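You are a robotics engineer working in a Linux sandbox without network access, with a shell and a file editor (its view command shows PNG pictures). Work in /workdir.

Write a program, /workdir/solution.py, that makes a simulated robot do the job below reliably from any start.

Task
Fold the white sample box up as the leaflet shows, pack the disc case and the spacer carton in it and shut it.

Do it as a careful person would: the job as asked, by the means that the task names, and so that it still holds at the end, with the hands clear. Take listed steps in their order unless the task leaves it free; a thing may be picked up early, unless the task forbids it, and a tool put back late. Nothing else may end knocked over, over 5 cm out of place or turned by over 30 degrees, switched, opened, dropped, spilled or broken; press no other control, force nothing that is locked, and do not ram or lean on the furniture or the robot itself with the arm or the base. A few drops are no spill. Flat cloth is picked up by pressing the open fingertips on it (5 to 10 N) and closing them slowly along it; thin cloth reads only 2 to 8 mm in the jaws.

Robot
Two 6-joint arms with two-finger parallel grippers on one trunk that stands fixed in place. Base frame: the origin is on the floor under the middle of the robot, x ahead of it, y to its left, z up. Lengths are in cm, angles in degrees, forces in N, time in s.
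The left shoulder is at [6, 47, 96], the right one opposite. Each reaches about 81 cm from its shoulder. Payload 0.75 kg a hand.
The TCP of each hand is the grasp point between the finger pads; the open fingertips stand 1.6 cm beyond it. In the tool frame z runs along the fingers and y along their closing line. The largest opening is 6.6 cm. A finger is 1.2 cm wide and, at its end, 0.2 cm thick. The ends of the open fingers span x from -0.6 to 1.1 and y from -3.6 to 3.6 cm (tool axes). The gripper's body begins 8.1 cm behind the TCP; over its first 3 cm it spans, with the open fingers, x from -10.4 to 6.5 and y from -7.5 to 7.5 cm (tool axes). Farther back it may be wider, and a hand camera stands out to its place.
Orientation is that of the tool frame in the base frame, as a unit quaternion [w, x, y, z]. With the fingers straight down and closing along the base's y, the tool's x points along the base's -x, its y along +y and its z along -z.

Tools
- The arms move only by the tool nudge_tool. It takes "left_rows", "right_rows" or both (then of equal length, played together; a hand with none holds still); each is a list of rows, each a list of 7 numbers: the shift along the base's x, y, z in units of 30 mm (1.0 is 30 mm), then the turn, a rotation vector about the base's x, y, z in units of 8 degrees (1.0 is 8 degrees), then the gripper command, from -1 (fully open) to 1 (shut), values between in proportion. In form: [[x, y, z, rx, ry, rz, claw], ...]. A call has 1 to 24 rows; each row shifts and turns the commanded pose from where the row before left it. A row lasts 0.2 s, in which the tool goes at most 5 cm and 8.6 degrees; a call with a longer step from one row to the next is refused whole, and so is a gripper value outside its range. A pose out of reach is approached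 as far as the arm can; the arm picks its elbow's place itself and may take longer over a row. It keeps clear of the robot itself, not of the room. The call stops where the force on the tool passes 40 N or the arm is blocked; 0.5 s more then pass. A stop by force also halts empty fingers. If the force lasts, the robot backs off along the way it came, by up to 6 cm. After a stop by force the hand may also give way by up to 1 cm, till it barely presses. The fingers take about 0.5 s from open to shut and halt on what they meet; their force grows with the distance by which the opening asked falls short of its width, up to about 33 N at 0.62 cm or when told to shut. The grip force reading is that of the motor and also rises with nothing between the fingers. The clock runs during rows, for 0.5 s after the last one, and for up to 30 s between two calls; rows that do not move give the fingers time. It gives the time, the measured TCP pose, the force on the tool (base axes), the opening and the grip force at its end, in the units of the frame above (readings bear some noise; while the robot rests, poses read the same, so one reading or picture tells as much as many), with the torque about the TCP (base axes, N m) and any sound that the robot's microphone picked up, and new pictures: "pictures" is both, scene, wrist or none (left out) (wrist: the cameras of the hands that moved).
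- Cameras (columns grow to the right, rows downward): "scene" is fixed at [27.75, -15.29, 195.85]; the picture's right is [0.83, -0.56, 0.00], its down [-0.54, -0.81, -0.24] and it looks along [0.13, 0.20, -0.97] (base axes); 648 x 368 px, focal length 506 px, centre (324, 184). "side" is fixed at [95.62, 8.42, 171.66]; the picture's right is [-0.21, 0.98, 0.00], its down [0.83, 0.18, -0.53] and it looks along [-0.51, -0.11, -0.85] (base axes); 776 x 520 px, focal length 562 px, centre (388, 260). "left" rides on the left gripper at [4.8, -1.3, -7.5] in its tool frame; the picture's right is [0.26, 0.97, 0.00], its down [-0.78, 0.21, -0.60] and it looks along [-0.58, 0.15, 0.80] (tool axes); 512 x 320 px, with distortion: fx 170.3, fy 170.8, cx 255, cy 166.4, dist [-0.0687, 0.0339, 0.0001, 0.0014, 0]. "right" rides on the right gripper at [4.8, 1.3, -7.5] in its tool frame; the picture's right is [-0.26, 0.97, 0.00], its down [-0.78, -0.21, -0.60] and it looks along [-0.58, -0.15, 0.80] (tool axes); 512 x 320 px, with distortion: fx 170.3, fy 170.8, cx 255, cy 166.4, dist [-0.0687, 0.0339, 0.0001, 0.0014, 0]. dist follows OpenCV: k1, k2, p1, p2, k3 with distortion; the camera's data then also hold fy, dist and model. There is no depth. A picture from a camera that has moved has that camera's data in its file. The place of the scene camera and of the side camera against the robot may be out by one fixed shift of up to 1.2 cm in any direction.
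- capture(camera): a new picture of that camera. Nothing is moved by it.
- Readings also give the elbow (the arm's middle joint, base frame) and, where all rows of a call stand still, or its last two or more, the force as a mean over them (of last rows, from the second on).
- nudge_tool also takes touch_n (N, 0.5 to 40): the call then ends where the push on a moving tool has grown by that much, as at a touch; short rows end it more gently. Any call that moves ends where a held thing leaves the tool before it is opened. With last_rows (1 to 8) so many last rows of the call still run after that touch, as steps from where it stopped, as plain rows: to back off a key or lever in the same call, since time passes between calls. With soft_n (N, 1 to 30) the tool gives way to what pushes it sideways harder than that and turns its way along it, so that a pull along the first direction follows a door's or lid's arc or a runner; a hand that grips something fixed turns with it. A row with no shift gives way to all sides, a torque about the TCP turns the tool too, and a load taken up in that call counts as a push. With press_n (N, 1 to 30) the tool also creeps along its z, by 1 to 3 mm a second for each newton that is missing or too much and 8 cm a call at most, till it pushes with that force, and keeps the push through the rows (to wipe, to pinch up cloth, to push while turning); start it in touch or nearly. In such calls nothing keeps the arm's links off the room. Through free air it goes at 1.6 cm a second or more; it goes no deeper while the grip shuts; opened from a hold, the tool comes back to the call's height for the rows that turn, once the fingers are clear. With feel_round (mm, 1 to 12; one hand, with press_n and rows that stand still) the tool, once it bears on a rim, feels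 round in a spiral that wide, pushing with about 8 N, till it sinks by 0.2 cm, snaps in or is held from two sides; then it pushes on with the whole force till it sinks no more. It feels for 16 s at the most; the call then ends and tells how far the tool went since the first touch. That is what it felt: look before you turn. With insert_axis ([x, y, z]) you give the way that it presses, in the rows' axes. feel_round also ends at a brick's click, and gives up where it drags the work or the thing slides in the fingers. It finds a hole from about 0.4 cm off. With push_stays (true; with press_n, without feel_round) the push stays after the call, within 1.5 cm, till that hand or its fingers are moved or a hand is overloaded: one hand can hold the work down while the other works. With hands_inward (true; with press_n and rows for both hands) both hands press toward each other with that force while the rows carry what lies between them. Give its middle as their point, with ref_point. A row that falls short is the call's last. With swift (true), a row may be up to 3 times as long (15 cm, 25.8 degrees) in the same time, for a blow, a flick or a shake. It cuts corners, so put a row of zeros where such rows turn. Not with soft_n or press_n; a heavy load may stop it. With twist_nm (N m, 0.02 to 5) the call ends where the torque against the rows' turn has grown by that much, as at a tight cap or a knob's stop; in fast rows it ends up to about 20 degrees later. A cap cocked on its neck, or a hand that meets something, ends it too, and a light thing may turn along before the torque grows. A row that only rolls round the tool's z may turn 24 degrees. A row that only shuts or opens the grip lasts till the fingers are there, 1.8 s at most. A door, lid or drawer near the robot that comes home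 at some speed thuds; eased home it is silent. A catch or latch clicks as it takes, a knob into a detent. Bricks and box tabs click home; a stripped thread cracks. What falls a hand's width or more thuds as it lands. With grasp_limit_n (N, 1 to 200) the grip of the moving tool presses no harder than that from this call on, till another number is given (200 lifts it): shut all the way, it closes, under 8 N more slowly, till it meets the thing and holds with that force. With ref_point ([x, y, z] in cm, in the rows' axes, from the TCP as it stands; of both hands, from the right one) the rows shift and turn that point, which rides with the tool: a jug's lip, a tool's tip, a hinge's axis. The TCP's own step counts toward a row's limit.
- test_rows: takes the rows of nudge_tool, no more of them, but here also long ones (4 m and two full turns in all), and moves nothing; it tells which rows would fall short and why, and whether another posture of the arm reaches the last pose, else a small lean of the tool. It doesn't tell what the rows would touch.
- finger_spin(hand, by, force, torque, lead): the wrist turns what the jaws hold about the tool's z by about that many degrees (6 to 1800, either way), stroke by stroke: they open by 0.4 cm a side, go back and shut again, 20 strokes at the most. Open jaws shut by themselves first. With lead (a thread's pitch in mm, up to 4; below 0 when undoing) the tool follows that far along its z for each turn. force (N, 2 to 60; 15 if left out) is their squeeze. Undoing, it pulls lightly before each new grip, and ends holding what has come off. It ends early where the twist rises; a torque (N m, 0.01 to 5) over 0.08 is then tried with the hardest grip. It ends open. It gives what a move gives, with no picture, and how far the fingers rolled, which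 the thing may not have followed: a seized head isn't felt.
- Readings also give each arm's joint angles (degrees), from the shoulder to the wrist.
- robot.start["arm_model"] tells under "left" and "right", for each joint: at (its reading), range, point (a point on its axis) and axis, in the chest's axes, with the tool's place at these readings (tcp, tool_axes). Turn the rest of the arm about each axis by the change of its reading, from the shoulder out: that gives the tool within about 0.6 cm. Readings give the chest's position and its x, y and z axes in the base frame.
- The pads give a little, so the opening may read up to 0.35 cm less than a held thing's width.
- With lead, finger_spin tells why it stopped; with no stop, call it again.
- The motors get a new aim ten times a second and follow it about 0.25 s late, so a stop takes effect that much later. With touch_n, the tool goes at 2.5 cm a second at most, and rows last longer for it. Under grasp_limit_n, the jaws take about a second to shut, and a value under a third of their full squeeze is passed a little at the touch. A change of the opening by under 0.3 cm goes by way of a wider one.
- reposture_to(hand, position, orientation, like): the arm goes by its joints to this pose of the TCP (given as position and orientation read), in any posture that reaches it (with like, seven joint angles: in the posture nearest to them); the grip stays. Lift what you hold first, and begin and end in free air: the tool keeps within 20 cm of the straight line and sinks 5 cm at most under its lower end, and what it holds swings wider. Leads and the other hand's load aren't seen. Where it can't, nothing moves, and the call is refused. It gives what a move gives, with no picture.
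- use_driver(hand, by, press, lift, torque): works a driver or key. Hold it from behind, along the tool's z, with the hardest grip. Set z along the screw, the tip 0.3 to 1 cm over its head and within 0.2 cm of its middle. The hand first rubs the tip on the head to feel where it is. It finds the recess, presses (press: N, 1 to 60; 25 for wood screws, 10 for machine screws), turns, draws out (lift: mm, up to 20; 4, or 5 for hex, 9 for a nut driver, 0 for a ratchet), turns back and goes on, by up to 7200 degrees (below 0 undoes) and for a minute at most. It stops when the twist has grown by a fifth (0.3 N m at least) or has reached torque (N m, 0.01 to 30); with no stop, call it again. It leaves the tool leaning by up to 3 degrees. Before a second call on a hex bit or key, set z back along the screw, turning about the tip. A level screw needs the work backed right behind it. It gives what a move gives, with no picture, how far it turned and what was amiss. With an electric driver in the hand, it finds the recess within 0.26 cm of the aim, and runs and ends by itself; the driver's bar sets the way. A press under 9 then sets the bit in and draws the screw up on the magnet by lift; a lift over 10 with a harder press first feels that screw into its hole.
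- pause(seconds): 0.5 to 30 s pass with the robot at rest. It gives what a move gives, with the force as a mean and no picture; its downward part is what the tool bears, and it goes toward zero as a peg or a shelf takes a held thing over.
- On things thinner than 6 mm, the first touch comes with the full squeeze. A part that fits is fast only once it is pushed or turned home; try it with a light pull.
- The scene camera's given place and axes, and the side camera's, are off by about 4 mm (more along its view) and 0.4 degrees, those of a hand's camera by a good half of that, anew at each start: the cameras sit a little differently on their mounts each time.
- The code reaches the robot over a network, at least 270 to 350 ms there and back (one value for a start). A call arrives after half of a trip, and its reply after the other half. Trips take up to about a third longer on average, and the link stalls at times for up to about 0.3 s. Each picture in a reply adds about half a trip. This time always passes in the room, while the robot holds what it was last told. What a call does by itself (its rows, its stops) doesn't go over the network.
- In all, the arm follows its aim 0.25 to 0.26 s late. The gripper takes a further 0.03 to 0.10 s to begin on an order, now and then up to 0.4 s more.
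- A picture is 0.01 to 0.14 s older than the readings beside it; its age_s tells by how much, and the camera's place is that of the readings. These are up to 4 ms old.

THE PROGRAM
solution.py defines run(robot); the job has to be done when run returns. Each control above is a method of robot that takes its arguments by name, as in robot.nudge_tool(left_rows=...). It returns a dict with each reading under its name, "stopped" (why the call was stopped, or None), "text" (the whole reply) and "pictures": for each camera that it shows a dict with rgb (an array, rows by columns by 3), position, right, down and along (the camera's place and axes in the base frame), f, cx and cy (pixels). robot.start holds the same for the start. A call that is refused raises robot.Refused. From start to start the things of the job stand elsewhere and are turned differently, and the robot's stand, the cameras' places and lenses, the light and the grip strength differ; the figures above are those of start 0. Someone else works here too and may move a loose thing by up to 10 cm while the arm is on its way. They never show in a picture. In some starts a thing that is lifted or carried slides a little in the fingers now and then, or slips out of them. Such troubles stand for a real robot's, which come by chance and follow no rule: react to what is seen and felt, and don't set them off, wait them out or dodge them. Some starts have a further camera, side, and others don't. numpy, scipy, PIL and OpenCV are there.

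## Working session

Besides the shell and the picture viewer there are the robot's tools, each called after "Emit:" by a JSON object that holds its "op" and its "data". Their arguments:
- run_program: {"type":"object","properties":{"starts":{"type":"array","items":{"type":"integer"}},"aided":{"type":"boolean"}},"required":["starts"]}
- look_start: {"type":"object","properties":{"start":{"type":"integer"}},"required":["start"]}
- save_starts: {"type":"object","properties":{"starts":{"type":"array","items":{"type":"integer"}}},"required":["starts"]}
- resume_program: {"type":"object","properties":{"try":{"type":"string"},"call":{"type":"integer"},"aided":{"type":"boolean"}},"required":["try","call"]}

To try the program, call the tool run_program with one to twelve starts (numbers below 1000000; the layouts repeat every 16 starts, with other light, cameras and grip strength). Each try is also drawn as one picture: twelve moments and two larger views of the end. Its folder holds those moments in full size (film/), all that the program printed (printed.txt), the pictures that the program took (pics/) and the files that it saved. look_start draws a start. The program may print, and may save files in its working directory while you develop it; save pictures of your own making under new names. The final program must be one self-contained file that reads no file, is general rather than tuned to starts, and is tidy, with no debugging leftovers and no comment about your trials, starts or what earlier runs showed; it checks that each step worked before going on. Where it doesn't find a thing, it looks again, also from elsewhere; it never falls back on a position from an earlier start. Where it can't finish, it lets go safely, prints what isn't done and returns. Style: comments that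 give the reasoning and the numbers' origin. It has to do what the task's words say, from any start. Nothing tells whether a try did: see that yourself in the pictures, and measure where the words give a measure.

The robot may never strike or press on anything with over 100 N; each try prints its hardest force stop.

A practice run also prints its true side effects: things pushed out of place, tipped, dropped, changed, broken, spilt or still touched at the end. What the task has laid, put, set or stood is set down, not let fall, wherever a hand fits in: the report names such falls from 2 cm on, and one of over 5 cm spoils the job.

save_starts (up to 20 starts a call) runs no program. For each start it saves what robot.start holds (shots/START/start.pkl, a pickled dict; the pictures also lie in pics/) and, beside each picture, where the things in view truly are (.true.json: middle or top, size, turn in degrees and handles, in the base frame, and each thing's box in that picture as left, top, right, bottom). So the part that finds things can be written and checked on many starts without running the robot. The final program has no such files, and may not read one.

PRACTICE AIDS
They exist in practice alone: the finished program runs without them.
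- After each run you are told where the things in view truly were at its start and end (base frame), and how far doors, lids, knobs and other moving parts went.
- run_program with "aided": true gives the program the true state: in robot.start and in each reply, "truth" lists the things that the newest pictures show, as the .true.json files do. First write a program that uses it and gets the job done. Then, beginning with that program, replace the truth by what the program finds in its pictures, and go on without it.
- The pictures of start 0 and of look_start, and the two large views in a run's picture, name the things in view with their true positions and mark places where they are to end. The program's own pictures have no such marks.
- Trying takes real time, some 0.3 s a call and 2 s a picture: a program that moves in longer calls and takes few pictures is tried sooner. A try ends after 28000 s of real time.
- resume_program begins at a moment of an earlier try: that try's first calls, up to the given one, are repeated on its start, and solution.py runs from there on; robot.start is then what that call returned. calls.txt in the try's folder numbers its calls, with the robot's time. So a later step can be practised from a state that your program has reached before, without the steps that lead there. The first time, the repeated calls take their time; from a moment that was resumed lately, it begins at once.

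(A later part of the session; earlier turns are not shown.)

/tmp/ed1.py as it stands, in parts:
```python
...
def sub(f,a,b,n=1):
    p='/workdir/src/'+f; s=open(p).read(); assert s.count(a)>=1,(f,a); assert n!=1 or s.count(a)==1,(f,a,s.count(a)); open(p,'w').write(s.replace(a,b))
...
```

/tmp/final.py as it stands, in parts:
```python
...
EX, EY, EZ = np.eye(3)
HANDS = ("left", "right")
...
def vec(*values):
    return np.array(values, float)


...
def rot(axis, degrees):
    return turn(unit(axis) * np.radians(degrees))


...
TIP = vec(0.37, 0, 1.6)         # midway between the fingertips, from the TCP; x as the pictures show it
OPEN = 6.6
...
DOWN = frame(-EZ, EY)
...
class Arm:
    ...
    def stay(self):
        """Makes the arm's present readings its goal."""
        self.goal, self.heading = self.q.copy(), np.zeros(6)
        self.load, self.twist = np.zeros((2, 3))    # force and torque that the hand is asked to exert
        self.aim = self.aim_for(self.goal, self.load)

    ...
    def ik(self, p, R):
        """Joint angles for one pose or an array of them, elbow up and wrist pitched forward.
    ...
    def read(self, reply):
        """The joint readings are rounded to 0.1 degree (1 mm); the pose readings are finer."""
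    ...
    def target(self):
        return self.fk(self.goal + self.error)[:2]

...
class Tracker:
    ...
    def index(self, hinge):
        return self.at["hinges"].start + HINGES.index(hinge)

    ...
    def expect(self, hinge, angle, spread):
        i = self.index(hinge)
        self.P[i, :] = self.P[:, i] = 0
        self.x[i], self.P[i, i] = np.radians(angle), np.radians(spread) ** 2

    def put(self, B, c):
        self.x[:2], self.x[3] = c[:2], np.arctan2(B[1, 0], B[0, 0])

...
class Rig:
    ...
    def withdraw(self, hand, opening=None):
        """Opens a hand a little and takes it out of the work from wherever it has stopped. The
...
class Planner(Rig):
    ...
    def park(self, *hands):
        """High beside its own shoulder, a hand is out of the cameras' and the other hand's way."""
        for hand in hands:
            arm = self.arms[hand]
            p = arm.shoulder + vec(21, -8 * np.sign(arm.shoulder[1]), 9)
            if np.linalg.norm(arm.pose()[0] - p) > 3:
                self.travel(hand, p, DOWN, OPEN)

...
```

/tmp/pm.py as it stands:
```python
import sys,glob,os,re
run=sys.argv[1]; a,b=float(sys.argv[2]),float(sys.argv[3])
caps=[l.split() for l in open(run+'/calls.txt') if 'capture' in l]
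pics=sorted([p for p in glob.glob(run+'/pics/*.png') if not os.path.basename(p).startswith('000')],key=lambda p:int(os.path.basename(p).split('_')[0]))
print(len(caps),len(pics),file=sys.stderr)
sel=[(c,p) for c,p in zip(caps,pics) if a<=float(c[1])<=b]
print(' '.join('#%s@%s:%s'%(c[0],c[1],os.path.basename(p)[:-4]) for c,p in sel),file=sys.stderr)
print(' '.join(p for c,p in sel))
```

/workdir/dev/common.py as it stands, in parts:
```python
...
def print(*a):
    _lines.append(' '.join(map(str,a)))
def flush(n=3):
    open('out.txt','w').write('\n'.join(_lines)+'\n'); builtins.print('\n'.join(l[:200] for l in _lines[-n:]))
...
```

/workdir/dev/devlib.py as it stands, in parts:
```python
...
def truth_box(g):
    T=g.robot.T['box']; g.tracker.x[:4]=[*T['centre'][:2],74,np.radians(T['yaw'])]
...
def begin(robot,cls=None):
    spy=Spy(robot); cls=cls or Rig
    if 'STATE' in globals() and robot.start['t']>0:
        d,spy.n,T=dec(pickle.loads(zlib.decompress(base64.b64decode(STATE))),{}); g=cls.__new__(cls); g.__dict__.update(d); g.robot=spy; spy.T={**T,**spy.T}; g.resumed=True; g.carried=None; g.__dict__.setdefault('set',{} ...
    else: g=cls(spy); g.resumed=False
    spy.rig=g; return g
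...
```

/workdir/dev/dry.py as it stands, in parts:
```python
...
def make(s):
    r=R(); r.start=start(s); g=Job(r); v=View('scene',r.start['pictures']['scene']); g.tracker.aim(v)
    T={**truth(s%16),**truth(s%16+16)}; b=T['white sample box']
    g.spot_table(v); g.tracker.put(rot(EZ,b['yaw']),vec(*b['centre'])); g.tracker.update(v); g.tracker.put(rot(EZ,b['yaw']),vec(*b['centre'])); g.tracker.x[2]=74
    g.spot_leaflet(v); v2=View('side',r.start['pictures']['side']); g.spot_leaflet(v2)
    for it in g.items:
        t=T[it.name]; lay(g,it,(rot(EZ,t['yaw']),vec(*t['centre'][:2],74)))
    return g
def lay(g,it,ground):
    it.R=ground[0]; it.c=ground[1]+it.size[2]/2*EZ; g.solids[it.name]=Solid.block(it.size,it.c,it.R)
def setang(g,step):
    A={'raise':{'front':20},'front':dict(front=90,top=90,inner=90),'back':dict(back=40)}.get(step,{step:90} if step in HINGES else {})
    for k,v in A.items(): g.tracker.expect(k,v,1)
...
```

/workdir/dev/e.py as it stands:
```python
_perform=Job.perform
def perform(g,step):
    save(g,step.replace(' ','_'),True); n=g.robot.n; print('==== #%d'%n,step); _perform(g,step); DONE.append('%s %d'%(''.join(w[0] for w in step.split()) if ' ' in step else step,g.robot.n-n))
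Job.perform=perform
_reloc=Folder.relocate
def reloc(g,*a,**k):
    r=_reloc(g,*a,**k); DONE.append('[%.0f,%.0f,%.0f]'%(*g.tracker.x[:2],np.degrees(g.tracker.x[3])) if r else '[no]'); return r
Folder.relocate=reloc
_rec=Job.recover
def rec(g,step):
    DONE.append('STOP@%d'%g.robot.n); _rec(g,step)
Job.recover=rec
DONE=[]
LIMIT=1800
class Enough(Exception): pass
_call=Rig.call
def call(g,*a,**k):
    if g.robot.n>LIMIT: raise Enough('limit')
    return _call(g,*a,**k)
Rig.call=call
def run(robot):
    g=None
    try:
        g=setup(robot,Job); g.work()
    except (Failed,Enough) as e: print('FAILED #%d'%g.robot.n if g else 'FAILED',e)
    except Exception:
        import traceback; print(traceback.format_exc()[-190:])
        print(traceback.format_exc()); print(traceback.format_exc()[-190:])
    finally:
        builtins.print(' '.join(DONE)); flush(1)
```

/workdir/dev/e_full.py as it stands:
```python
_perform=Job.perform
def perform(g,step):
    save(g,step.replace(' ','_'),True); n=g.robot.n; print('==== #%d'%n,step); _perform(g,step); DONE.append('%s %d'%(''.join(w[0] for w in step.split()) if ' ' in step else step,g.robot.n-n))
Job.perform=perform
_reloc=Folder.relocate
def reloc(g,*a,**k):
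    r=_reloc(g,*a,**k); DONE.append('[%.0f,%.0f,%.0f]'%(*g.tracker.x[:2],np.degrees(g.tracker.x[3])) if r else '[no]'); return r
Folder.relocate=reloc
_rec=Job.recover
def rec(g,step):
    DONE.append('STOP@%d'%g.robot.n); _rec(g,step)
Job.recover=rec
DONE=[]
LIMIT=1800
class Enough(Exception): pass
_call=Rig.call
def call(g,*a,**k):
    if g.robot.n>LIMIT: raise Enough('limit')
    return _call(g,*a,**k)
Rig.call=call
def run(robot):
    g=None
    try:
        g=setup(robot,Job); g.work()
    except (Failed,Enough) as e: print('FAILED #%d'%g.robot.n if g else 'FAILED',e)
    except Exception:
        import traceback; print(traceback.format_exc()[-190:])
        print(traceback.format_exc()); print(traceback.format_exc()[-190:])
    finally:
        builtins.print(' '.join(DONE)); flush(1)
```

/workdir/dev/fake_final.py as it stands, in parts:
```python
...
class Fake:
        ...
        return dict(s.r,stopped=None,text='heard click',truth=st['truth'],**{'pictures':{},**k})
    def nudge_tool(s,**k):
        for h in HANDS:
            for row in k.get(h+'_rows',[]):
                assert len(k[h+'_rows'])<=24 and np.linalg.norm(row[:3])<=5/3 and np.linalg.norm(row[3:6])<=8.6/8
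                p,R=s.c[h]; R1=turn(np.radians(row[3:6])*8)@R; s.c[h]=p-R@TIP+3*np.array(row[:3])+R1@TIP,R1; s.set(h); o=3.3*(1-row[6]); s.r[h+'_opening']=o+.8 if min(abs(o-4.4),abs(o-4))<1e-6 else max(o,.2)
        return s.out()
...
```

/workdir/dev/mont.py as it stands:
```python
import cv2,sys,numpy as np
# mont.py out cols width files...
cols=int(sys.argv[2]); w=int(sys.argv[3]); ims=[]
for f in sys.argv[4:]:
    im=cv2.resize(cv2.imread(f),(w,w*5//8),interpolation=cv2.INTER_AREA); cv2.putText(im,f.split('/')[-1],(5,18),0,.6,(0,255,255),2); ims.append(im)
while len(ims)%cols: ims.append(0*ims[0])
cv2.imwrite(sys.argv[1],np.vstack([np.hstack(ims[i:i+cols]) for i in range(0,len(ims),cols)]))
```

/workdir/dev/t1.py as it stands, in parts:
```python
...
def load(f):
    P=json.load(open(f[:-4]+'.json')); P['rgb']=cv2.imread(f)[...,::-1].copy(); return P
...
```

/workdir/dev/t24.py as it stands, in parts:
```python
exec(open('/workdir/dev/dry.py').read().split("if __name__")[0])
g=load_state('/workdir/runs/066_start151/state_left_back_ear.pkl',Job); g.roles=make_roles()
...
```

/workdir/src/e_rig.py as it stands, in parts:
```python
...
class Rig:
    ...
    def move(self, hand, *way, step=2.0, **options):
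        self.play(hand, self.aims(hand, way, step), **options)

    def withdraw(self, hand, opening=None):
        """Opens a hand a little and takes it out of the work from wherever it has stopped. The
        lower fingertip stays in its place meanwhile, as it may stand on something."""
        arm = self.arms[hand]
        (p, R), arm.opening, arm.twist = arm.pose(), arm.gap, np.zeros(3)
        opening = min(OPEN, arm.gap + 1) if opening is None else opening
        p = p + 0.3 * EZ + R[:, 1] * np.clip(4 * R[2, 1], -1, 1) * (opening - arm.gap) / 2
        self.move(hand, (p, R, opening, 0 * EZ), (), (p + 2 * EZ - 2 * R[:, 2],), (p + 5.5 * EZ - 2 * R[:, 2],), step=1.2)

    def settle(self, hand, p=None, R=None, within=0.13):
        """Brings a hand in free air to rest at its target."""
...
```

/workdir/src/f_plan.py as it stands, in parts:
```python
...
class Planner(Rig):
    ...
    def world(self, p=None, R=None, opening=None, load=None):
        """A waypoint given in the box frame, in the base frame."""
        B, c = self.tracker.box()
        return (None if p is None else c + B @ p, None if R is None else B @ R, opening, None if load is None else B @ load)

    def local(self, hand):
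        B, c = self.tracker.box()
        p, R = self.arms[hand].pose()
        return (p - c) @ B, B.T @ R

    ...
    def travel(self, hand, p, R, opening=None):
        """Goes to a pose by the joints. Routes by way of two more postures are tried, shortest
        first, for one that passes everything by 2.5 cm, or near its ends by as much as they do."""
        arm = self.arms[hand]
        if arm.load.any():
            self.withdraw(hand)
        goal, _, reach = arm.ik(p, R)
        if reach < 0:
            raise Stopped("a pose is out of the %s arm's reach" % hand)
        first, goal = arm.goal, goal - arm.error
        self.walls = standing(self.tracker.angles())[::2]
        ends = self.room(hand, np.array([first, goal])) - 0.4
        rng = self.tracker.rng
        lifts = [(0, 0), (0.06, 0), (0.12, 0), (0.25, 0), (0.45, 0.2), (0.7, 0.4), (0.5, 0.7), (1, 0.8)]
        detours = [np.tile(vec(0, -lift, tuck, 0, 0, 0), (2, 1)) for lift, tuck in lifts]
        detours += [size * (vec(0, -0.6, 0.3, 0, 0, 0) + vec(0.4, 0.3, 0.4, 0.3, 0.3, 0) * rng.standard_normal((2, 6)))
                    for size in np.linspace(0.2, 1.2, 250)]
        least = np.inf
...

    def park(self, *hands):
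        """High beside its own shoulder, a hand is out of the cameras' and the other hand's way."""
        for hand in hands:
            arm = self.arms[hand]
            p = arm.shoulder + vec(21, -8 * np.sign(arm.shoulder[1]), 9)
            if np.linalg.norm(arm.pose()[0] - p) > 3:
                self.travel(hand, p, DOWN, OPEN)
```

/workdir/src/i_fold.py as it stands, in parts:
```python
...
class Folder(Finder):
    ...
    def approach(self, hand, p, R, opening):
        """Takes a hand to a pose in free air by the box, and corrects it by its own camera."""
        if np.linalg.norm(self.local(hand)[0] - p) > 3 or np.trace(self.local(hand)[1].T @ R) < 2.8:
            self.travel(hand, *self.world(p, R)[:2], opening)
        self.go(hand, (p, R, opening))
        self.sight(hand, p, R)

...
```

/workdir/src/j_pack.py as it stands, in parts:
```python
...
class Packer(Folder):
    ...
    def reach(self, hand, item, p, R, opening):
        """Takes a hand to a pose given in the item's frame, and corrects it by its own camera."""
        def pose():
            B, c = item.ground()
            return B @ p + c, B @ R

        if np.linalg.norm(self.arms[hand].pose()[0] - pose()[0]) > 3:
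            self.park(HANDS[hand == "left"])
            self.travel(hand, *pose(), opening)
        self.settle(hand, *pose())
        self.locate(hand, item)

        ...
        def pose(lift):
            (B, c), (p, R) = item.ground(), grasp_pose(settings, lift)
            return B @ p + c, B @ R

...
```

View /tmp/m.png

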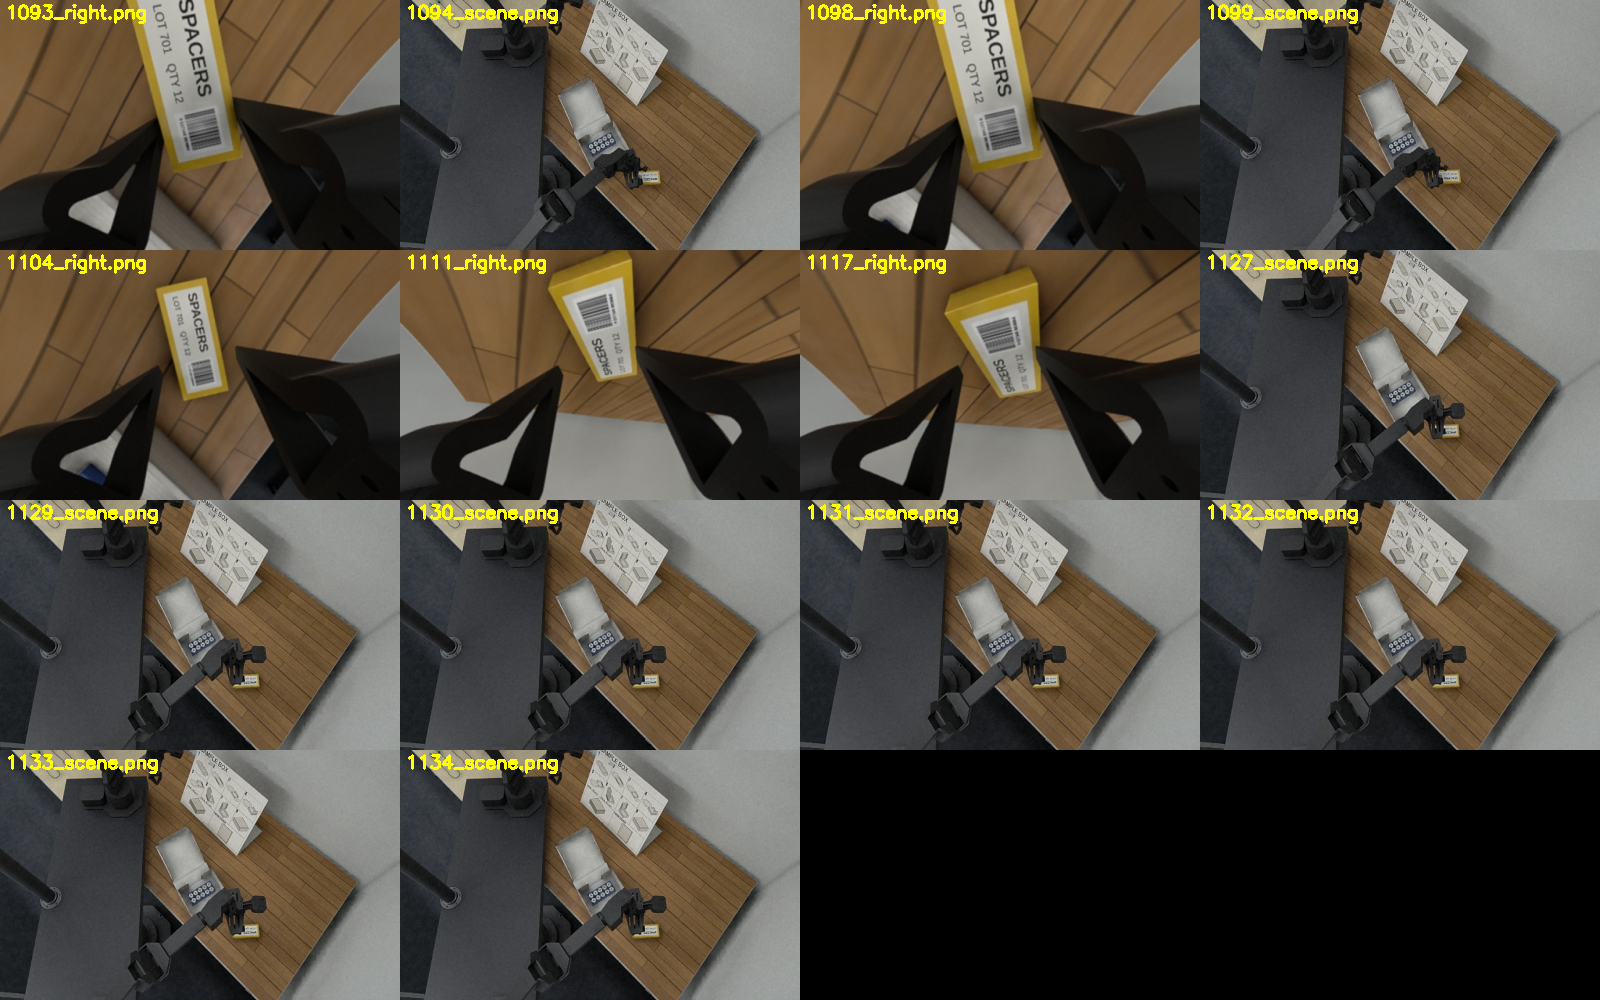

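Emit:
{"op": "run_program", "data": {"starts": [210,202], "aided": true}}

```text
start 210: the program ran to its end; ended at 2563 s after 1206 calls; force stops 2, the hardest at 43 N; side effects: none; picture: runs/103_start210/film.png
truly, at the start (base frame, cm): white sample box middle [38.5, 22.9, 74.1], turned 52.0 degrees; disc case middle [60.9, -15.9, 75.1], turned -143.0 degrees; white sample box inside top [38.3, 23.0, 74.3], turned 52.0 degrees; spacer carton middle [50.0, -6.8, 75.1], turned -16.0 degrees; white sample box left front ear middle [40.5, 6.5, 74.1], turned to -0.0 degrees (shut 90.0, open 0.0); white sample box back wall middle [29.2, 30.2, 74.1], turned to -0.0 degrees (shut 90.0, open 0.0); white sample box left side middle [31.3, 13.7, 74.1], turned to 0.0 degrees (shut 90.0, open 0.0); white sample box left back ear middle [22.1, 20.9, 74.1], turned to 0.0 degrees (shut 90.0, open 0.0); white sample box right side middle [45.7, 32.2, 74.1], turned to 0.0 degrees (shut 90.0, open 0.0); white sample box front wall middle [47.7, 15.7, 74.1], turned to -0.0 degrees (shut 90.0, open 0.0); white sample box right back ear middle [36.5, 39.3, 74.1], turned to 0.0 degrees (shut 90.0, open 0.0); white sample box wall top middle [50.0, 13.9, 74.1], turned to -0.0 degrees (shut 90.0, open 0.0); white sample box lid middle [20.4, 37.1, 74.1], turned to 0.0 degrees (shut 90.0, open 0.0); white sample box right front ear middle [54.9, 24.9, 74.1], turned to -0.0 degrees (shut 90.0, open 0.0); white sample box inner wall middle [52.2, 12.2, 74.1], turned to -0.0 degrees (shut 90.0, open 0.0); leaflet middle [61.9, 37.4, 87.3], turned -58.0 degrees
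truly, at the end (base frame, cm): white sample box middle [40.9, -0.9, 74.1], turned 10.0 degrees; disc case middle [40.1, 3.3, 75.4], turned -171.0 degrees; white sample box inside top [40.8, -0.7, 74.3], turned 10.0 degrees; spacer carton middle [41.5, -3.7, 75.4], turned 9.0 degrees; leaflet middle [61.9, 37.4, 87.3], turned -58.0 degrees; white sample box left front ear middle [36.2, -10.6, 76.7], turned to 89.6 degrees (shut 90.0, open 0.0); white sample box wall top middle [42.3, -9.6, 79.3], turned to 89.8 degrees (shut 90.0, open 0.0); white sample box left back ear middle [33.2, 6.8, 76.7], turned to 89.5 degrees (shut 90.0, open 0.0); white sample box back wall middle [39.3, 8.3, 76.7], turned to 87.3 degrees (shut 90.0, open 0.0); white sample box lid flap middle [42.2, -8.8, 78.0], turned to 89.4 degrees (shut 90.0, open 0.0); white sample box front wall middle [42.4, -9.9, 76.7], turned to 89.4 degrees (shut 90.0, open 0.0); white sample box inner wall middle [42.3, -9.2, 76.7], turned to 89.4 degrees (shut 90.0, open 0.0)
truly, parts that move: white sample box left front ear turns from 90 (shut) to 0 (open) degrees: -0 at the start, -76.8 to 152.4 on the way, 89.6 at the end; white sample box back wall turns from 90 (shut) to 0 (open) degrees: -0 at the start, -1.8 to 90.5 on the way, 87.3 at the end; white sample box left side turns from 90 (shut) to 0 (open) degrees: 0 at the start, 0 to 162 on the way, 90.3 at the end; white sample box left back ear turns from 90 (shut) to 0 (open) degrees: 0 at the start, -77.1 to 158.4 on the way, 89.5 at the end; white sample box right side turns from 90 (shut) to 0 (open) degrees: 0 at the start, 0 to 161.9 on the way, 90.6 at the end; white sample box front wall turns from 90 (shut) to 0 (open) degrees: -0 at the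 start, -0.3 to 90.6 on the way, 89.4 at the end; white sample box right back ear turns from 90 (shut) to 0 (open) degrees: 0 at the start, -77 to 159 on the way, 89.5 at the end; white sample box wall top turns from 90 (shut) to 0 (open) degrees: -0 at the start, -0.4 to 92.7 on the way, 89.8 at the end
[no] [no] [no] [no] [39,12,44] ls 122 rs 103 lbe 27 [41,-1,4] rbe 31 lfe 21 rfe 20 [35,1,26] inner 119 raise 19 front 40 [42,-2,4] tuck 195 lw 108 rw 99 back 26 dc 32 [41,-0,11] sc 44 STOP@1154 lid 43
   #1204 seen 89 88 0.9 gap 6.59 g0 F [-1.  2. -1.] miss [-0.23 -0.05  0.04] LFE=90 back=87 LS=90 LBE=90 RS=91 front=89 RBE=90 top=90 lid=90 RFE=90 inner=89 RW=97 tuck=89 LW=90 box 40.9 -0.9 0

start 202: the program ran to its end; ended at 2529 s after 1199 calls; force stops 3, the hardest at 44 N; side effects: none; picture: runs/103_start202/film.png
truly, at the start (base frame, cm): white sample box middle [38.2, 12.2, 74.1], turned 64.0 degrees; disc case middle [54.4, -17.8, 75.1], turned 141.0 degrees; white sample box inside top [38.1, 12.3, 74.3], turned 64.0 degrees; spacer carton middle [65.3, -11.7, 75.1], turned -88.0 degrees; white sample box back wall middle [27.6, 17.3, 74.1], turned to -0.0 degrees (shut 90.0, open 0.0); white sample box left side middle [33.1, 1.6, 74.1], turned to 0.0 degrees (shut 90.0, open 0.0); white sample box left back ear middle [22.6, 6.7, 74.1], turned to 0.0 degrees (shut 90.0, open 0.0); white sample box right side middle [43.3, 22.7, 74.1], turned to 0.0 degrees (shut 90.0, open 0.0); white sample box right back ear middle [32.8, 27.8, 74.1], turned to 0.0 degrees (shut 90.0, open 0.0); white sample box lid middle [17.6, 22.1, 74.1], turned to 0.0 degrees (shut 90.0, open 0.0); white sample box front wall middle [48.8,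 7.1, 74.1], turned to -0.0 degrees (shut 90.0, open 0.0); white sample box left lid wing middle [12.6, 12.6, 74.1], turned to 0.0 degrees (shut 90.0, open 0.0); white sample box left front ear middle [43.7, -3.5, 74.1], turned to -0.0 degrees (shut 90.0, open 0.0); white sample box wall top middle [51.4, 5.8, 74.1], turned to -0.0 degrees (shut 90.0, open 0.0); white sample box right lid wing middle [21.9, 31.9, 74.1], turned to 0.0 degrees (shut 90.0, open 0.0); white sample box right front ear middle [53.9, 17.6, 74.1], turned to -0.0 degrees (shut 90.0, open 0.0)
truly, at the end (base frame, cm): white sample box middle [43.7, -4.4, 74.1], turned 13.0 degrees; disc case middle [42.8, -0.2, 75.4], turned -171.0 degrees; white sample box inside top [43.7, -4.2, 74.3], turned 13.0 degrees; spacer carton middle [44.2, -7.4, 75.4], turned -168.0 degrees; leaflet middle [55.8, 42.2, 87.3], turned -49.0 degrees; white sample box left front ear middle [39.6, -14.4, 76.6], turned to 89.6 degrees (shut 90.0, open 0.0); white sample box wall top middle [45.7, -13.0, 79.3], turned to 90.2 degrees (shut 90.0, open 0.0); white sample box front wall middle [45.7, -13.4, 76.7], turned to 89.4 degrees (shut 90.0, open 0.0); white sample box inner wall middle [45.6, -12.7, 76.7], turned to 89.0 degrees (shut 90.0, open 0.0); white sample box lid flap middle [45.5, -12.2, 76.5], turned to 85.2 degrees (shut 90.0, open 0.0); white sample box left side middle [34.8, -6.4, 76.7], turned to 91.0 degrees (shut 90.0, open 0.0); white sample box left lid wing middle [35.1, -5.9, 76.9], turned to 89.8 degrees (shut 90.0, open 0.0)
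truly, parts that move: white sample box back wall turns from 90 (shut) to 0 (open) degrees: -0 at the start, -1.9 to 90.5 on the way, 87.7 at the end; white sample box left side turns from 90 (shut) to 0 (open) degrees: 0 at the start, 0 to 161.1 on the way, 91 at the end; white sample box left back ear turns from 90 (shut) to 0 (open) degrees: 0 at the start, -73.5 to 154.3 on the way, 89.5 at the end; white sample box right side turns from 90 (shut) to 0 (open) degrees: 0 at the start, 0 to 162.1 on the way, 89.9 at the end; white sample box right back ear turns from 90 (shut) to 0 (open) degrees: 0 at the start, -77.5 to 154.3 on the way, 89.5 at the end; white sample box lid turns from 90 (shut) to 0 (open) degrees: 0 at the start, -1.3 to 94.6 on the way, 94.5 at the end; white sample box front wall turns from 90 (shut) to 0 (open) degrees: -0 at the start, -0.3 to 90.6 on the way, 89.4 at the end; white sample box left lid wing turns from 90 (shut) to 0 (open) degrees: 0 at the start, 0 to 155.6 on the way, 89.8 at the end
[no] ls 138 rs 141 [41,-0,10] lbe 32 rbe 19 lfe 22 rfe 18 [36,2,28] inner 139 raise 22 STOP@665 front 57 [44,-3,11] tuck 106 lw 110 rw 76 back 27 dc 33 sc 64 lid 43
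   #1197 seen 87 94 0.9 gap 6.60 g0 F [ 0. -1.  1.] miss [ 0.1  -0.04 -0.09] back=88 LS=91 LBE=90 RS=90 RBE=90 lid=94 front=89 LW=90 LFE=90 top=90 RW=93 RFE=90 inner=89 tuck=85 box 43.7 -4.4 0
```

```bash
cd /workdir; cat runs/102_start202/pics/1117_right.json | tr -d '\n ' | cut -c1-600; echo; sed -n 1,60p dev/dry.py; sed -n 1,74p src/b_arm.py
```

```text
{"position":[54.49,-13.37,83.78],"right":[0.2697,0.9573,0.1044],"down":[0.5031,-0.2324,0.8323],"along":[0.821,-0.172,-0.5443],"f":170.3,"cx":255.0,"cy":166.4,"fy":170.8,"dist":[-0.0687,0.0339,0.0001,0.0014,0],"model":"radial","age_s":0.018}

exec(open('/workdir/dev/head.py').read())
import time
class R: Refused=KeyError
def make(s):
    r=R(); r.start=start(s); g=Job(r); v=View('scene',r.start['pictures']['scene']); g.tracker.aim(v)
    T={**truth(s%16),**truth(s%16+16)}; b=T['white sample box']
    g.spot_table(v); g.tracker.put(rot(EZ,b['yaw']),vec(*b['centre'])); g.tracker.update(v); g.tracker.put(rot(EZ,b['yaw']),vec(*b['centre'])); g.tracker.x[2]=74
    g.spot_leaflet(v); v2=View('side',r.start['pictures']['side']); g.spot_leaflet(v2)
    for it in g.items:
        t=T[it.name]; lay(g,it,(rot(EZ,t['yaw']),vec(*t['centre'][:2],74)))
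    return g
def lay(g,it,ground):
    it.R=ground[0]; it.c=ground[1]+it.size[2]/2*EZ; g.solids[it.name]=Solid.block(it.size,it.c,it.R)
def setang(g,step):
    A={'raise':{'front':20},'front':dict(front=90,top=90,inner=90),'back':dict(back=40)}.get(step,{step:90} if step in HINGES else {})
    for k,v in A.items(): g.tracker.expect(k,v,1)
def fake(g,out):
    def pick(h,it,s): out.append(' <%s %s %s'%(it.name[:4],h[0],s[0]))
    def place(h,it,s,ground,height):
        lay(g,it,ground()); out.append('->%.0f,%.0f,%.0f a%.0f>'%(*it.c[:2],it.yaw(),g.aside(it,it.ground())) if height<5 else '>')
    def rake(it,h,s):
        B,c=it.ground(); top=(np.abs(s[1][0])<it.size/2-.5)[:2].all(); lay(g,it,(B,c+B@(s[2][0]-s[1][0])*(.4 if top else .9))); out.append(' <rake %s %s %d %.0f>'%(it.name[:4],h[0],top,np.degrees(np.arccos(-s[1][1][2,2]))))
    def relocate(first=None,free=np.zeros((0,3))):
        steps = [step for step in dict.fromkeys([first, *g.todo]) if step in g.roles]
        place=g.handles() and g.find_place(steps,pinch_role(g.handles(),g.tracker.angles()),free)
        if not place: raise Failed('no place '+steps[0])
        g.tracker.put(*place[0][-1]); out.append(' [%s: %s %.0f,%.0f,%.0f n%d]'%(steps[0]+'*'*(len(free)>0),place[1][0],*g.tracker.x[:2],np.degrees(g.tracker.x[3]),g.found)); return True
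    g.pick,g.place,g.rake,g.relocate=pick,place,rake,relocate; g.park=lambda *a:None
if __name__=='__main__':
  for s in map(int,sys.argv[2:]):
    g=make(s); t=time.time(); out=['%d:'%s]; fake(g,out)
    try:
        while g.todo:
            g.tidy(); step=g.next_step()
            if step in [it.name for it in g.items]: g.pack([it for it in g.items if it.name==step][0])
            elif sys.argv[1]=="all":
                for x in {"raise":["view"],"back":["view"]}.get(step,[])+[step]+{"lid":["lid, bent","back, packed","view"]}.get(step,[]): g.choose(x)
            setang(g,step); g.todo.remove(step)
    except Failed as e: out.append(' FAIL %s'%e)
    print(''.join(out),'%.0fs'%(time.time()-t),flush=True)

# ---------------------------------------------------------------- the arms

JOINTS = [0, 1, 3, 4, 5, 6]     # the third of the seven readings belongs to no joint
TIP = vec(0.37, 0, 1.6)         # midway between the fingertips, from the TCP; x as the pictures show it
OPEN = 6.6
# Joint stiffness in N cm per radian, measured as motor torque over (aim - reading).
STIFFNESS = vec(8600, 26500, 22700, 2000, 10000, 1000)


# The gripper as balls: centre (tool axes, from the point between the fingertips) and radius.
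BODY = np.array([(0, 4.9, -12, 2.8), (0, -4.9, -12, 2.8), (0, 0, -12.5, 3.2), (-8.3, 0, -12.9, 3.2),
                 (-4, 0, -14, 3), (4.4, 0, -9.8, 2.3), (0, 0, -17, 3.5), (0, 0, -22, 4)])
FINGERS = np.array([(0, s * 0.6 * r, z, r) for s in (1, -1) for z, r in ((-0.7, 0.6), (-3, 1.2), (-6.5, 1.9))])
RADII = np.r_[FINGERS[:, 3], BODY[:, 3], [3.8] * 6, 4.5]      # the last seven: forearm and elbow
IS_BODY = slice(len(FINGERS), len(FINGERS) + len(BODY))
DOWN = frame(-EZ, EY)


def hand_balls(p, R, gap):
    """Centres of the balls of fingers and gripper, for one pose or an array of them."""
    apart = np.r_[np.sign(FINGERS[:, 1]), np.zeros(len(BODY))][:, None] * EY / 2
    local = np.vstack([FINGERS, BODY])[:, :3] + apart * np.asarray(gap)[..., None, None]
    return p[..., None, :] + local @ np.swapaxes(R, -1, -2)


def arm_balls(hand, elbow):
    wrist = hand[..., -1:, :]
    return np.concatenate([hand, wrist + (elbow[..., None, :] - wrist) * np.arange(1, 8)[:, None] / 7], -2)


class Arm:
    """Kinematics of one arm, and the aim that its motors were last given.

    A pose is that of the point midway between the fingertips. With all readings at zero the arm
    points straight up, and its joints turn about z, y, y, z, y, z.
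    """

    def __init__(self, name, start):
        model = start["arm_model"][name]
        home, axes, points = (np.array(model[k], float)[JOINTS] for k in ("at", "axis", "point"))
        self.name = name
        self.sense = np.sign(axes[0, 2])            # the left arm is the mirror image of the right
        self.shoulder = points[1] + start["chest position"]
        self.upper = (points[2] - points[1]) @ rot(EZ, self.sense * home[0]) @ rot(EY, home[1]) * [1, 0, 1]
        self.forearm = np.linalg.norm(points[4] - points[2])
        self.hand = TIP + EZ * np.linalg.norm(model["tcp"] - points[4])
        self.limits = np.radians(model["range"])[JOINTS]
        self.error = np.zeros(6)     # true joint angles minus read ones, as the cameras tell
        self.trim = np.zeros((2, 6))  # what the feed-forward has missed, going down and going up
        self.heading = np.zeros(6)   # per joint, -1..1: the side on which friction is being met
        self.came = np.zeros(6)      # the heading with which the last move ended
        self.opening = OPEN          # as asked
        self.held = np.zeros((0, 3))  # points on what it carries, in the tool's axes
        self.read(start)
        self.knows = "nothing"       # of the aim that the motors have: "aim", "roughly" or "nothing"
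        self.stay()

    def stay(self):
        """Makes the arm's present readings its goal."""
        self.goal, self.heading = self.q.copy(), np.zeros(6)
        self.load, self.twist = np.zeros((2, 3))    # force and torque that the hand is asked to exert
        self.aim = self.aim_for(self.goal, self.load)

    def links(self, q):
        """Pose, and the direction of and a point on each joint's axis, for one posture or many."""
        up = self.sense * EZ
        R, p = np.eye(3), self.shoulder
        axes, points = np.empty((2, *q.shape, 3))
        for i, (axis, link) in enumerate(((up, 0 * EZ), (EY, self.upper), (EY, EZ * self.forearm), (up, 0 * EZ),
                                          (EY, 0 * EZ), (up, self.hand))):
            axes[..., i, :], points[..., i, :] = R @ axis, p
            K, angle = cross(np.eye(3), axis), q[..., i, None, None]
            R = R @ (np.eye(3) + np.sin(angle) * K + (1 - np.cos(angle)) * (K @ K))
```

```bash
cd /workdir; cat > /tmp/w.py <<'E'
import sys; sys.argv=['x']
__name__='m'
exec(open('/workdir/dev/dry.py').read())
import json
g=make(10); J=json.load(open('/workdir/runs/102_start202/pics/1117_right.json'))
C=np.array([J['right'],J['down'],J['along']]).T; Ct=np.array([[-0.26,0.97,0],[-0.78,-0.21,-0.60],[-0.58,-0.15,0.80]]).T
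U,_,V=np.linalg.svd(C@Ct.T); Rr=U@V; p=np.array(J['position'])-Rr@vec(4.8,1.3,-7.5)+Rr@TIP
for step in g.todo[:g.todo.index('disc case')]: setang(g,step)
g.tracker.expect('back',26,1); g.tracker.put(rot(EZ,30),vec(45.8,-.2,74)); lay(g,g.items[1],(rot(EZ,179),vec(62.9,-14.6,74))); del g.solids['disc case']
a=g.arms['right']; l=g.arms['left']; l.q=l.goal=l.ik(l.shoulder+vec(21,-8,9),DOWN)[0]
print(p,Rr[:,2],np.degrees(a.limits).T)
def play(h,aims,**k):
    a=g.arms[h]; a.q=a.goal.copy(); a.gap=a.opening
g.play=play
a.q=a.ik(p-2.3*EZ,Rr)[0]; a.stay(); a.gap=5
for k in range(3):
    print(np.degrees(a.q),a.ik(*a.pose())[2])
    try: g.withdraw('right')
    except Failed as e: print(e)
    q=a.q.copy(); print(' ->',np.degrees(a.q),a.ik(*a.pose())[2])
    try: g.park('right'); print('ok',g.lack)
    except Failed as e: print(e)
    a.q=q; a.stay()
E
python3 /tmp/w.py
```

```text
[ 61.83 -14.82  76.84] [ 0.36 -0.   -0.93] [[-175. -104.    2. -175. -105. -175.]
 [ 175.   70.  178.  175.  126.  175.]]
[ 33.6   63.98  43.44 -13.88  55.77  41.63] 2.3773535635762926
 -> [ 34.02  55.65  44.94 -13.07  62.51  40.23] 2.602381047767068
ok 0.0
[ 34.02  55.65  44.94 -13.07  62.51  40.23] 2.602381047767068
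 -> [ 34.42  50.87  39.41 -12.25  72.66  38.21] 1.8224165667702223
ok 0.0
[ 34.42  50.87  39.41 -12.25  72.66  38.21] 1.8224165667702223
 -> [ 34.83  55.    16.52 -11.81  91.09  34.68] 0.06454051737468092
ok 0.0
```

```bash
cd /workdir; python3 - <<'E'
exec(open('/tmp/ed1.py').read())
# one test for "near enough to go by rows"
sub('f_plan.py','''    def park(self, *hands):''','''    def come_near(self, hand, p, R, opening):
        """A straight line will do only for a short way and a small turn (3 cm, 26 degrees): a longer
        turn may run the wrist into the end of its range."""
        p0, R0 = self.arms[hand].pose()
        if np.linalg.norm(p0 - p) > 3 or np.trace(R0.T @ R) < 2.8:
            self.travel(hand, p, R, opening)

    def park(self, *hands):''')
sub('i_fold.py','''        if np.linalg.norm(self.local(hand)[0] - p) > 3 or np.trace(self.local(hand)[1].T @ R) < 2.8:
            self.travel(hand, *self.world(p, R)[:2], opening)
''','''        self.come_near(hand, *self.world(p, R)[:2], opening)
''')
sub('j_pack.py','''        if np.linalg.norm(self.arms[hand].pose()[0] - pose()[0]) > 3:
            self.park(HANDS[hand == "left"])
            self.travel(hand, *pose(), opening)
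''','''        self.park(HANDS[hand == "left"])
        self.come_near(hand, *pose(), opening)
''')
sub('f_plan.py','''        if arm.load.any():
            self.withdraw(hand)
''','''        if arm.load.any():
            self.withdraw(hand)
        if np.abs(arm.goal - arm.q).max() > 1:      # the robot has turned the wrist over by itself
            arm.stay()
            arm.knows, arm.trim = "nothing", 0 * arm.trim
''')
sub('e_rig.py','''        lower fingertip stays in its place meanwhile, as it may stand on something."""''','''        lower fingertip stays in its place meanwhile, as it may stand on something. A folded wall
        springs open against the fingers and makes the light box cling to them, so fingers that had
        anything between them open fully before the hand travels."""''')
sub('e_rig.py','''        self.move(hand, (p, R, opening, 0 * EZ), (), (p + 2 * EZ - 2 * R[:, 2],), (p + 5.5 * EZ - 2 * R[:, 2],), step=1.2)
''','''        shed = [(None, None, OPEN), (), (), ()] * int(arm.gap > 0.1)
        self.move(hand, (p, R, opening, 0 * EZ), (), (p + 2 * EZ - 2 * R[:, 2],), (p + 5.5 * EZ - 2 * R[:, 2],), *shed, step=1.2)
''')
E
grep -n "withdraw(" src/*.py
cp dev/e_full.py dev/e.py; cat >> dev/e.py <<'E'
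def run(robot):
    g=begin(robot,Job); truth_box(g); h='right'; a=g.arms[h]
    def say(t): builtins.print('#%d'%g.robot.n,t,'q',np.degrees(a.q).round(),'goal',np.degrees(a.goal).round(),'miss %.1f'%np.linalg.norm(a.pose()[0]-a.target()[0]))
    try:
        g.park(*HANDS); p=vec(60,-16,90); R=DOWN@rot(EY,-25)
        for spin,d in ((181,179),(179,-179)):
            R0=R@rot(EZ,spin); g.travel(h,p,R0,OPEN); say('there')
            g.settle(h,p,R0@rot(EZ,d)); say('spun'); g.settle(h,p-EZ,R0@rot(EZ,d)); say('again')
            g.park(h); say('parked'); g.travel(h,vec(45,-10,90),DOWN,OPEN); g.settle(h); say('next'); g.park(h)
    except Failed as e: builtins.print('FAILED',e)
    flush(1)
E
dev/build.sh
```

```text
src/e_rig.py:82:    def withdraw(self, hand, opening=None):
src/f_plan.py:146:            self.withdraw(hand)
src/i_fold.py:297:                self.withdraw(hand, OPEN)
src/k_job.py:66:                self.withdraw(hand)
```

Emit:
{"op": "run_program", "data": {"starts": [11], "aided": true}}

```text
start 11: the program ran to its end; ended at 89 s after 32 calls; force stops 0; side effects: none; picture: runs/104_start11/film.png
truly, at the start (base frame, cm): white sample box middle [42.6, 0.6, 74.1], turned -14.0 degrees; disc case middle [35.1, -26.1, 75.1], turned -91.0 degrees; white sample box inside top [42.7, 0.7, 74.3], turned -14.0 degrees; spacer carton middle [53.4, -31.3, 75.1], turned 77.0 degrees; white sample box left side middle [31.3, 3.3, 74.1], turned to 0.0 degrees (shut 90.0, open 0.0); white sample box left front ear middle [28.5, -8.1, 74.1], turned to -0.0 degrees (shut 90.0, open 0.0); white sample box inner wall middle [38.5, -16.4, 74.1], turned to -0.0 degrees (shut 90.0, open 0.0); white sample box wall top middle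 [39.2, -13.7, 74.1], turned to -0.0 degrees (shut 90.0, open 0.0); white sample box front wall middle [39.9, -10.8, 74.1], turned to -0.0 degrees (shut 90.0, open 0.0); white sample box left back ear middle [34.0, 14.7, 74.1], turned to 0.0 degrees (shut 90.0, open 0.0); white sample box right front ear middle [51.2, -13.6, 74.1], turned to -0.0 degrees (shut 90.0, open 0.0); white sample box back wall middle [45.4, 11.9, 74.1], turned to -0.0 degrees (shut 90.0, open 0.0); white sample box right side middle [54.0, -2.2, 74.1], turned to 0.0 degrees (shut 90.0, open 0.0); white sample box left lid wing middle [37.7, 25.7, 74.1], turned to 0.0 degrees (shut 90.0, open 0.0); white sample box right back ear middle [56.8, 9.1, 74.1], turned to 0.0 degrees (shut 90.0, open 0.0); white sample box lid middle [48.0, 22.8, 74.1], turned to 0.0 degrees (shut 90.0, open 0.0)
truly, at the end (base frame, cm): white sample box middle [42.6, 0.6, 74.1], turned -14.0 degrees; disc case middle [35.1, -26.1, 75.1], turned -91.0 degrees; white sample box inside top [42.7, 0.7, 74.3], turned -14.0 degrees; spacer carton middle [53.4, -31.3, 75.1], turned 77.0 degrees; white sample box left lid wing middle [37.7, 25.7, 74.1], turned to 0.0 degrees (shut 90.0, open 0.0); white sample box lid flap middle [50.6, 33.3, 74.1], turned to 0.0 degrees (shut 90.0, open 0.0); white sample box left back ear middle [34.0, 14.7, 74.1], turned to 0.0 degrees (shut 90.0, open 0.0); white sample box inner wall middle [38.5, -16.4, 74.1], turned to -0.0 degrees (shut 90.0, open 0.0); white sample box lid middle [48.0, 22.8, 74.1], turned to 0.0 degrees (shut 90.0, open 0.0); white sample box wall top middle [39.2, -13.7, 74.1], turned to -0.0 degrees (shut 90.0, open 0.0); white sample box front wall middle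 [39.9, -10.8, 74.1], turned to -0.0 degrees (shut 90.0, open 0.0); white sample box left front ear middle [28.5, -8.1, 74.1], turned to -0.0 degrees (shut 90.0, open 0.0)
truly, parts that move: white sample box left side turns from 90 (shut) to 0 (open) degrees: 0 at the start, 0 to 0 on the way, 0 at the end; white sample box left front ear turns from 90 (shut) to 0 (open) degrees: -0 at the start, -0 to -0 on the way, -0 at the end; white sample box inner wall turns from 90 (shut) to 0 (open) degrees: -0 at the start, -0 to -0 on the way, -0 at the end; white sample box wall top turns from 90 (shut) to 0 (open) degrees: -0 at the start, -0 to -0 on the way, -0 at the end; white sample box front wall turns from 90 (shut) to 0 (open) degrees: -0 at the start, -0 to -0 on the way, -0 at the end; white sample box left back ear turns from 90 (shut) to 0 (open) degrees: 0 at the start, 0 to 0 on the way, 0 at the end; white sample box right front ear turns from 90 (shut) to 0 (open) degrees: -0 at the start, -0 to -0 on the way, -0 at the end; white sample box back wall turns from 90 (shut) to 0 (open) degrees: -0 at the start, -0 to -0 on the way, -0 at the end
#6 there q [  35.   42.   57.  -16.   61. -139.] goal [  35.   42.   57.  -16.   61. -139.] miss 0.0
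#9 spun q [ 34.  44.  54. -16.  63.  39.] goal [ 34.  44.  53. -16.  63.  39.] miss 0.1
#11 again q [ 34.  44.  55. -16.  61.  40.] goal [ 34.  44.  55. -16.  61.  40.] miss 0.1
#12 parked q [ 21. -25. 113.  -0.  92.  21.] goal [ 21. -25. 113.   0.  92.  21.] miss 0.1
#14 next q [43. 41. 55.  0. 84. 43.] goal [43. 41. 55.  0. 84. 43.] miss 0.1
#17 there q [  35.   43.   56.  -16.   61. -141.] goal [  35.   42.   57.  -16.   61. -141.] miss 0.2
#23 spun q [  34.   44.   53.  164.  -63. -142.] goal [  34.   44.   53.  -16.   63. -321.] miss 0.2
#27 again q [  34.   44.   55.  164.  -62. -141.] goal [  34.   44.   55.  344.   61. -320.] miss 0.7
#30 parked q [ 20. -25. 113.   0.  92.  20.] goal [ 21. -25. 113.   0.  92.  21.] miss 0.1
#31 next q [43. 41. 55.  0. 84. 43.] goal [43. 41. 55.  0. 84. 43.] miss 0.1
   #18 right hand out of reach, approached as far as the arm can: row 6 (row 6: joint 6 at its end (1 is at the shoulder); short by 0.2 cm and 7.0 degrees)
```

```bash
cd /workdir; python3 dev/mont.py /tmp/m.png 5 320 $(python3 /tmp/pm.py runs/102_start210 1840 2385 2>/tmp/err | tr ' ' '\n' | grep -v scene | head -35); tr ' ' '\n' < /tmp/err | grep -v scene | tr '\n' ' '; awk '$2>1920 && $2<2000' runs/102_start210/calls.txt | tr '\n' ';' | sed 's/nudge_tool/n/g; s/ s / /g'; grep -n "measured inner" runs/103_start210/out.txt | cut -c1-150
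```

```text
411 411 #947@1846.3:993_right #951@1850.8:997_right #967@1882.8:1013_right #973@1891.3:1019_right #983@1919.5:1029_right #989@1928.4:1035_right #999@1956.2:1045_right #1004@1963.2:1050_right #1014@1991.5:1060_right #1018@1997.0:1064_right #1028@2024.7:1074_right #1033@2031.8:1079_right #1043@2059.7:1089_right #1047@2065.3:1093_right #1057@2093.6:1103_right #1060@2098.4:1106_right #1069@2116.5:1115_right #1073@2120.8:1119_right #1083@2149.3:1129_right #1088@2156.2:1134_right #1098@2184.1:1144_right #1104@2192.6:1150_right #1114@2220.8:1160_right #1121@2246.3:1167_left #1127@2259.1:1173_left #1133@2272.7:1179_right #1137@2277.0:1183_right #1147@2305.5:1193_right #1151@2317.9:1197_right #1161@2345.7:1207_right #1163@2348.6:1209_right #1174@2379.8:1220_right 984 1921.8 n;985 1923.3 n;986 1924.8 n;987 1926.3 n;988 1928.1 n;989 1928.4 capture;990 1929.1 capture;991 1931.2 n;992 1933.3 n;993 1935.0 n;994 1940.5 n;995 1949.3 pause;996 1952.3 n;997 1955.2 n;998 1955.5 capture;999 1956.2 capture;1000 1958.4 n;1001 1959.9 n;1002 1961.4 n;1003 1962.9 n;1004 1963.2 capture;1005 1963.9 capture;1006 1966.1 n;1007 1968.0 n;1008 1969.7 n;1009 1975.7 n;1010 1984.6 pause;1011 1987.5 n;1012 1990.4 n;1013 1990.8 capture;1014 1991.5 capture;1015 1993.6 n;1016 1995.1 n;1017 1996.6 n;1018 1997.0 capture;1019 1997.7 capture;1020 1999.8 n;246:#458 measured inner guess 16 seen 12.5+-1.4 true 13.2; fit 0.86 77 box off [0.26 0.01] -0.5
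258:#476 measured inner guess 24 seen 24.5+-1.2 true 23.2; fit 0.87 85 box off [0.21 0.04] 0.2
269:#491 measured inner guess 30 seen 30.6+-1.0 true 29.8; fit 0.88 90 box off [0.23 0.04] -0.1
283:#509 measured inner guess 63 seen 62.9+-0.6 true 62.4; fit 0.86 88 box off [0.23 0.04] -0.2
291:#520 measured inner guess 80 seen 82.0+-0.5 true 81.0; fit 0.95 125 box off [0.2  0.09] -0.1
299:#536 measured inner guess 91 seen 94.0+-0.6 true 92.8; fit 0.96 101 box off [0.27 0.09] 0.2
```

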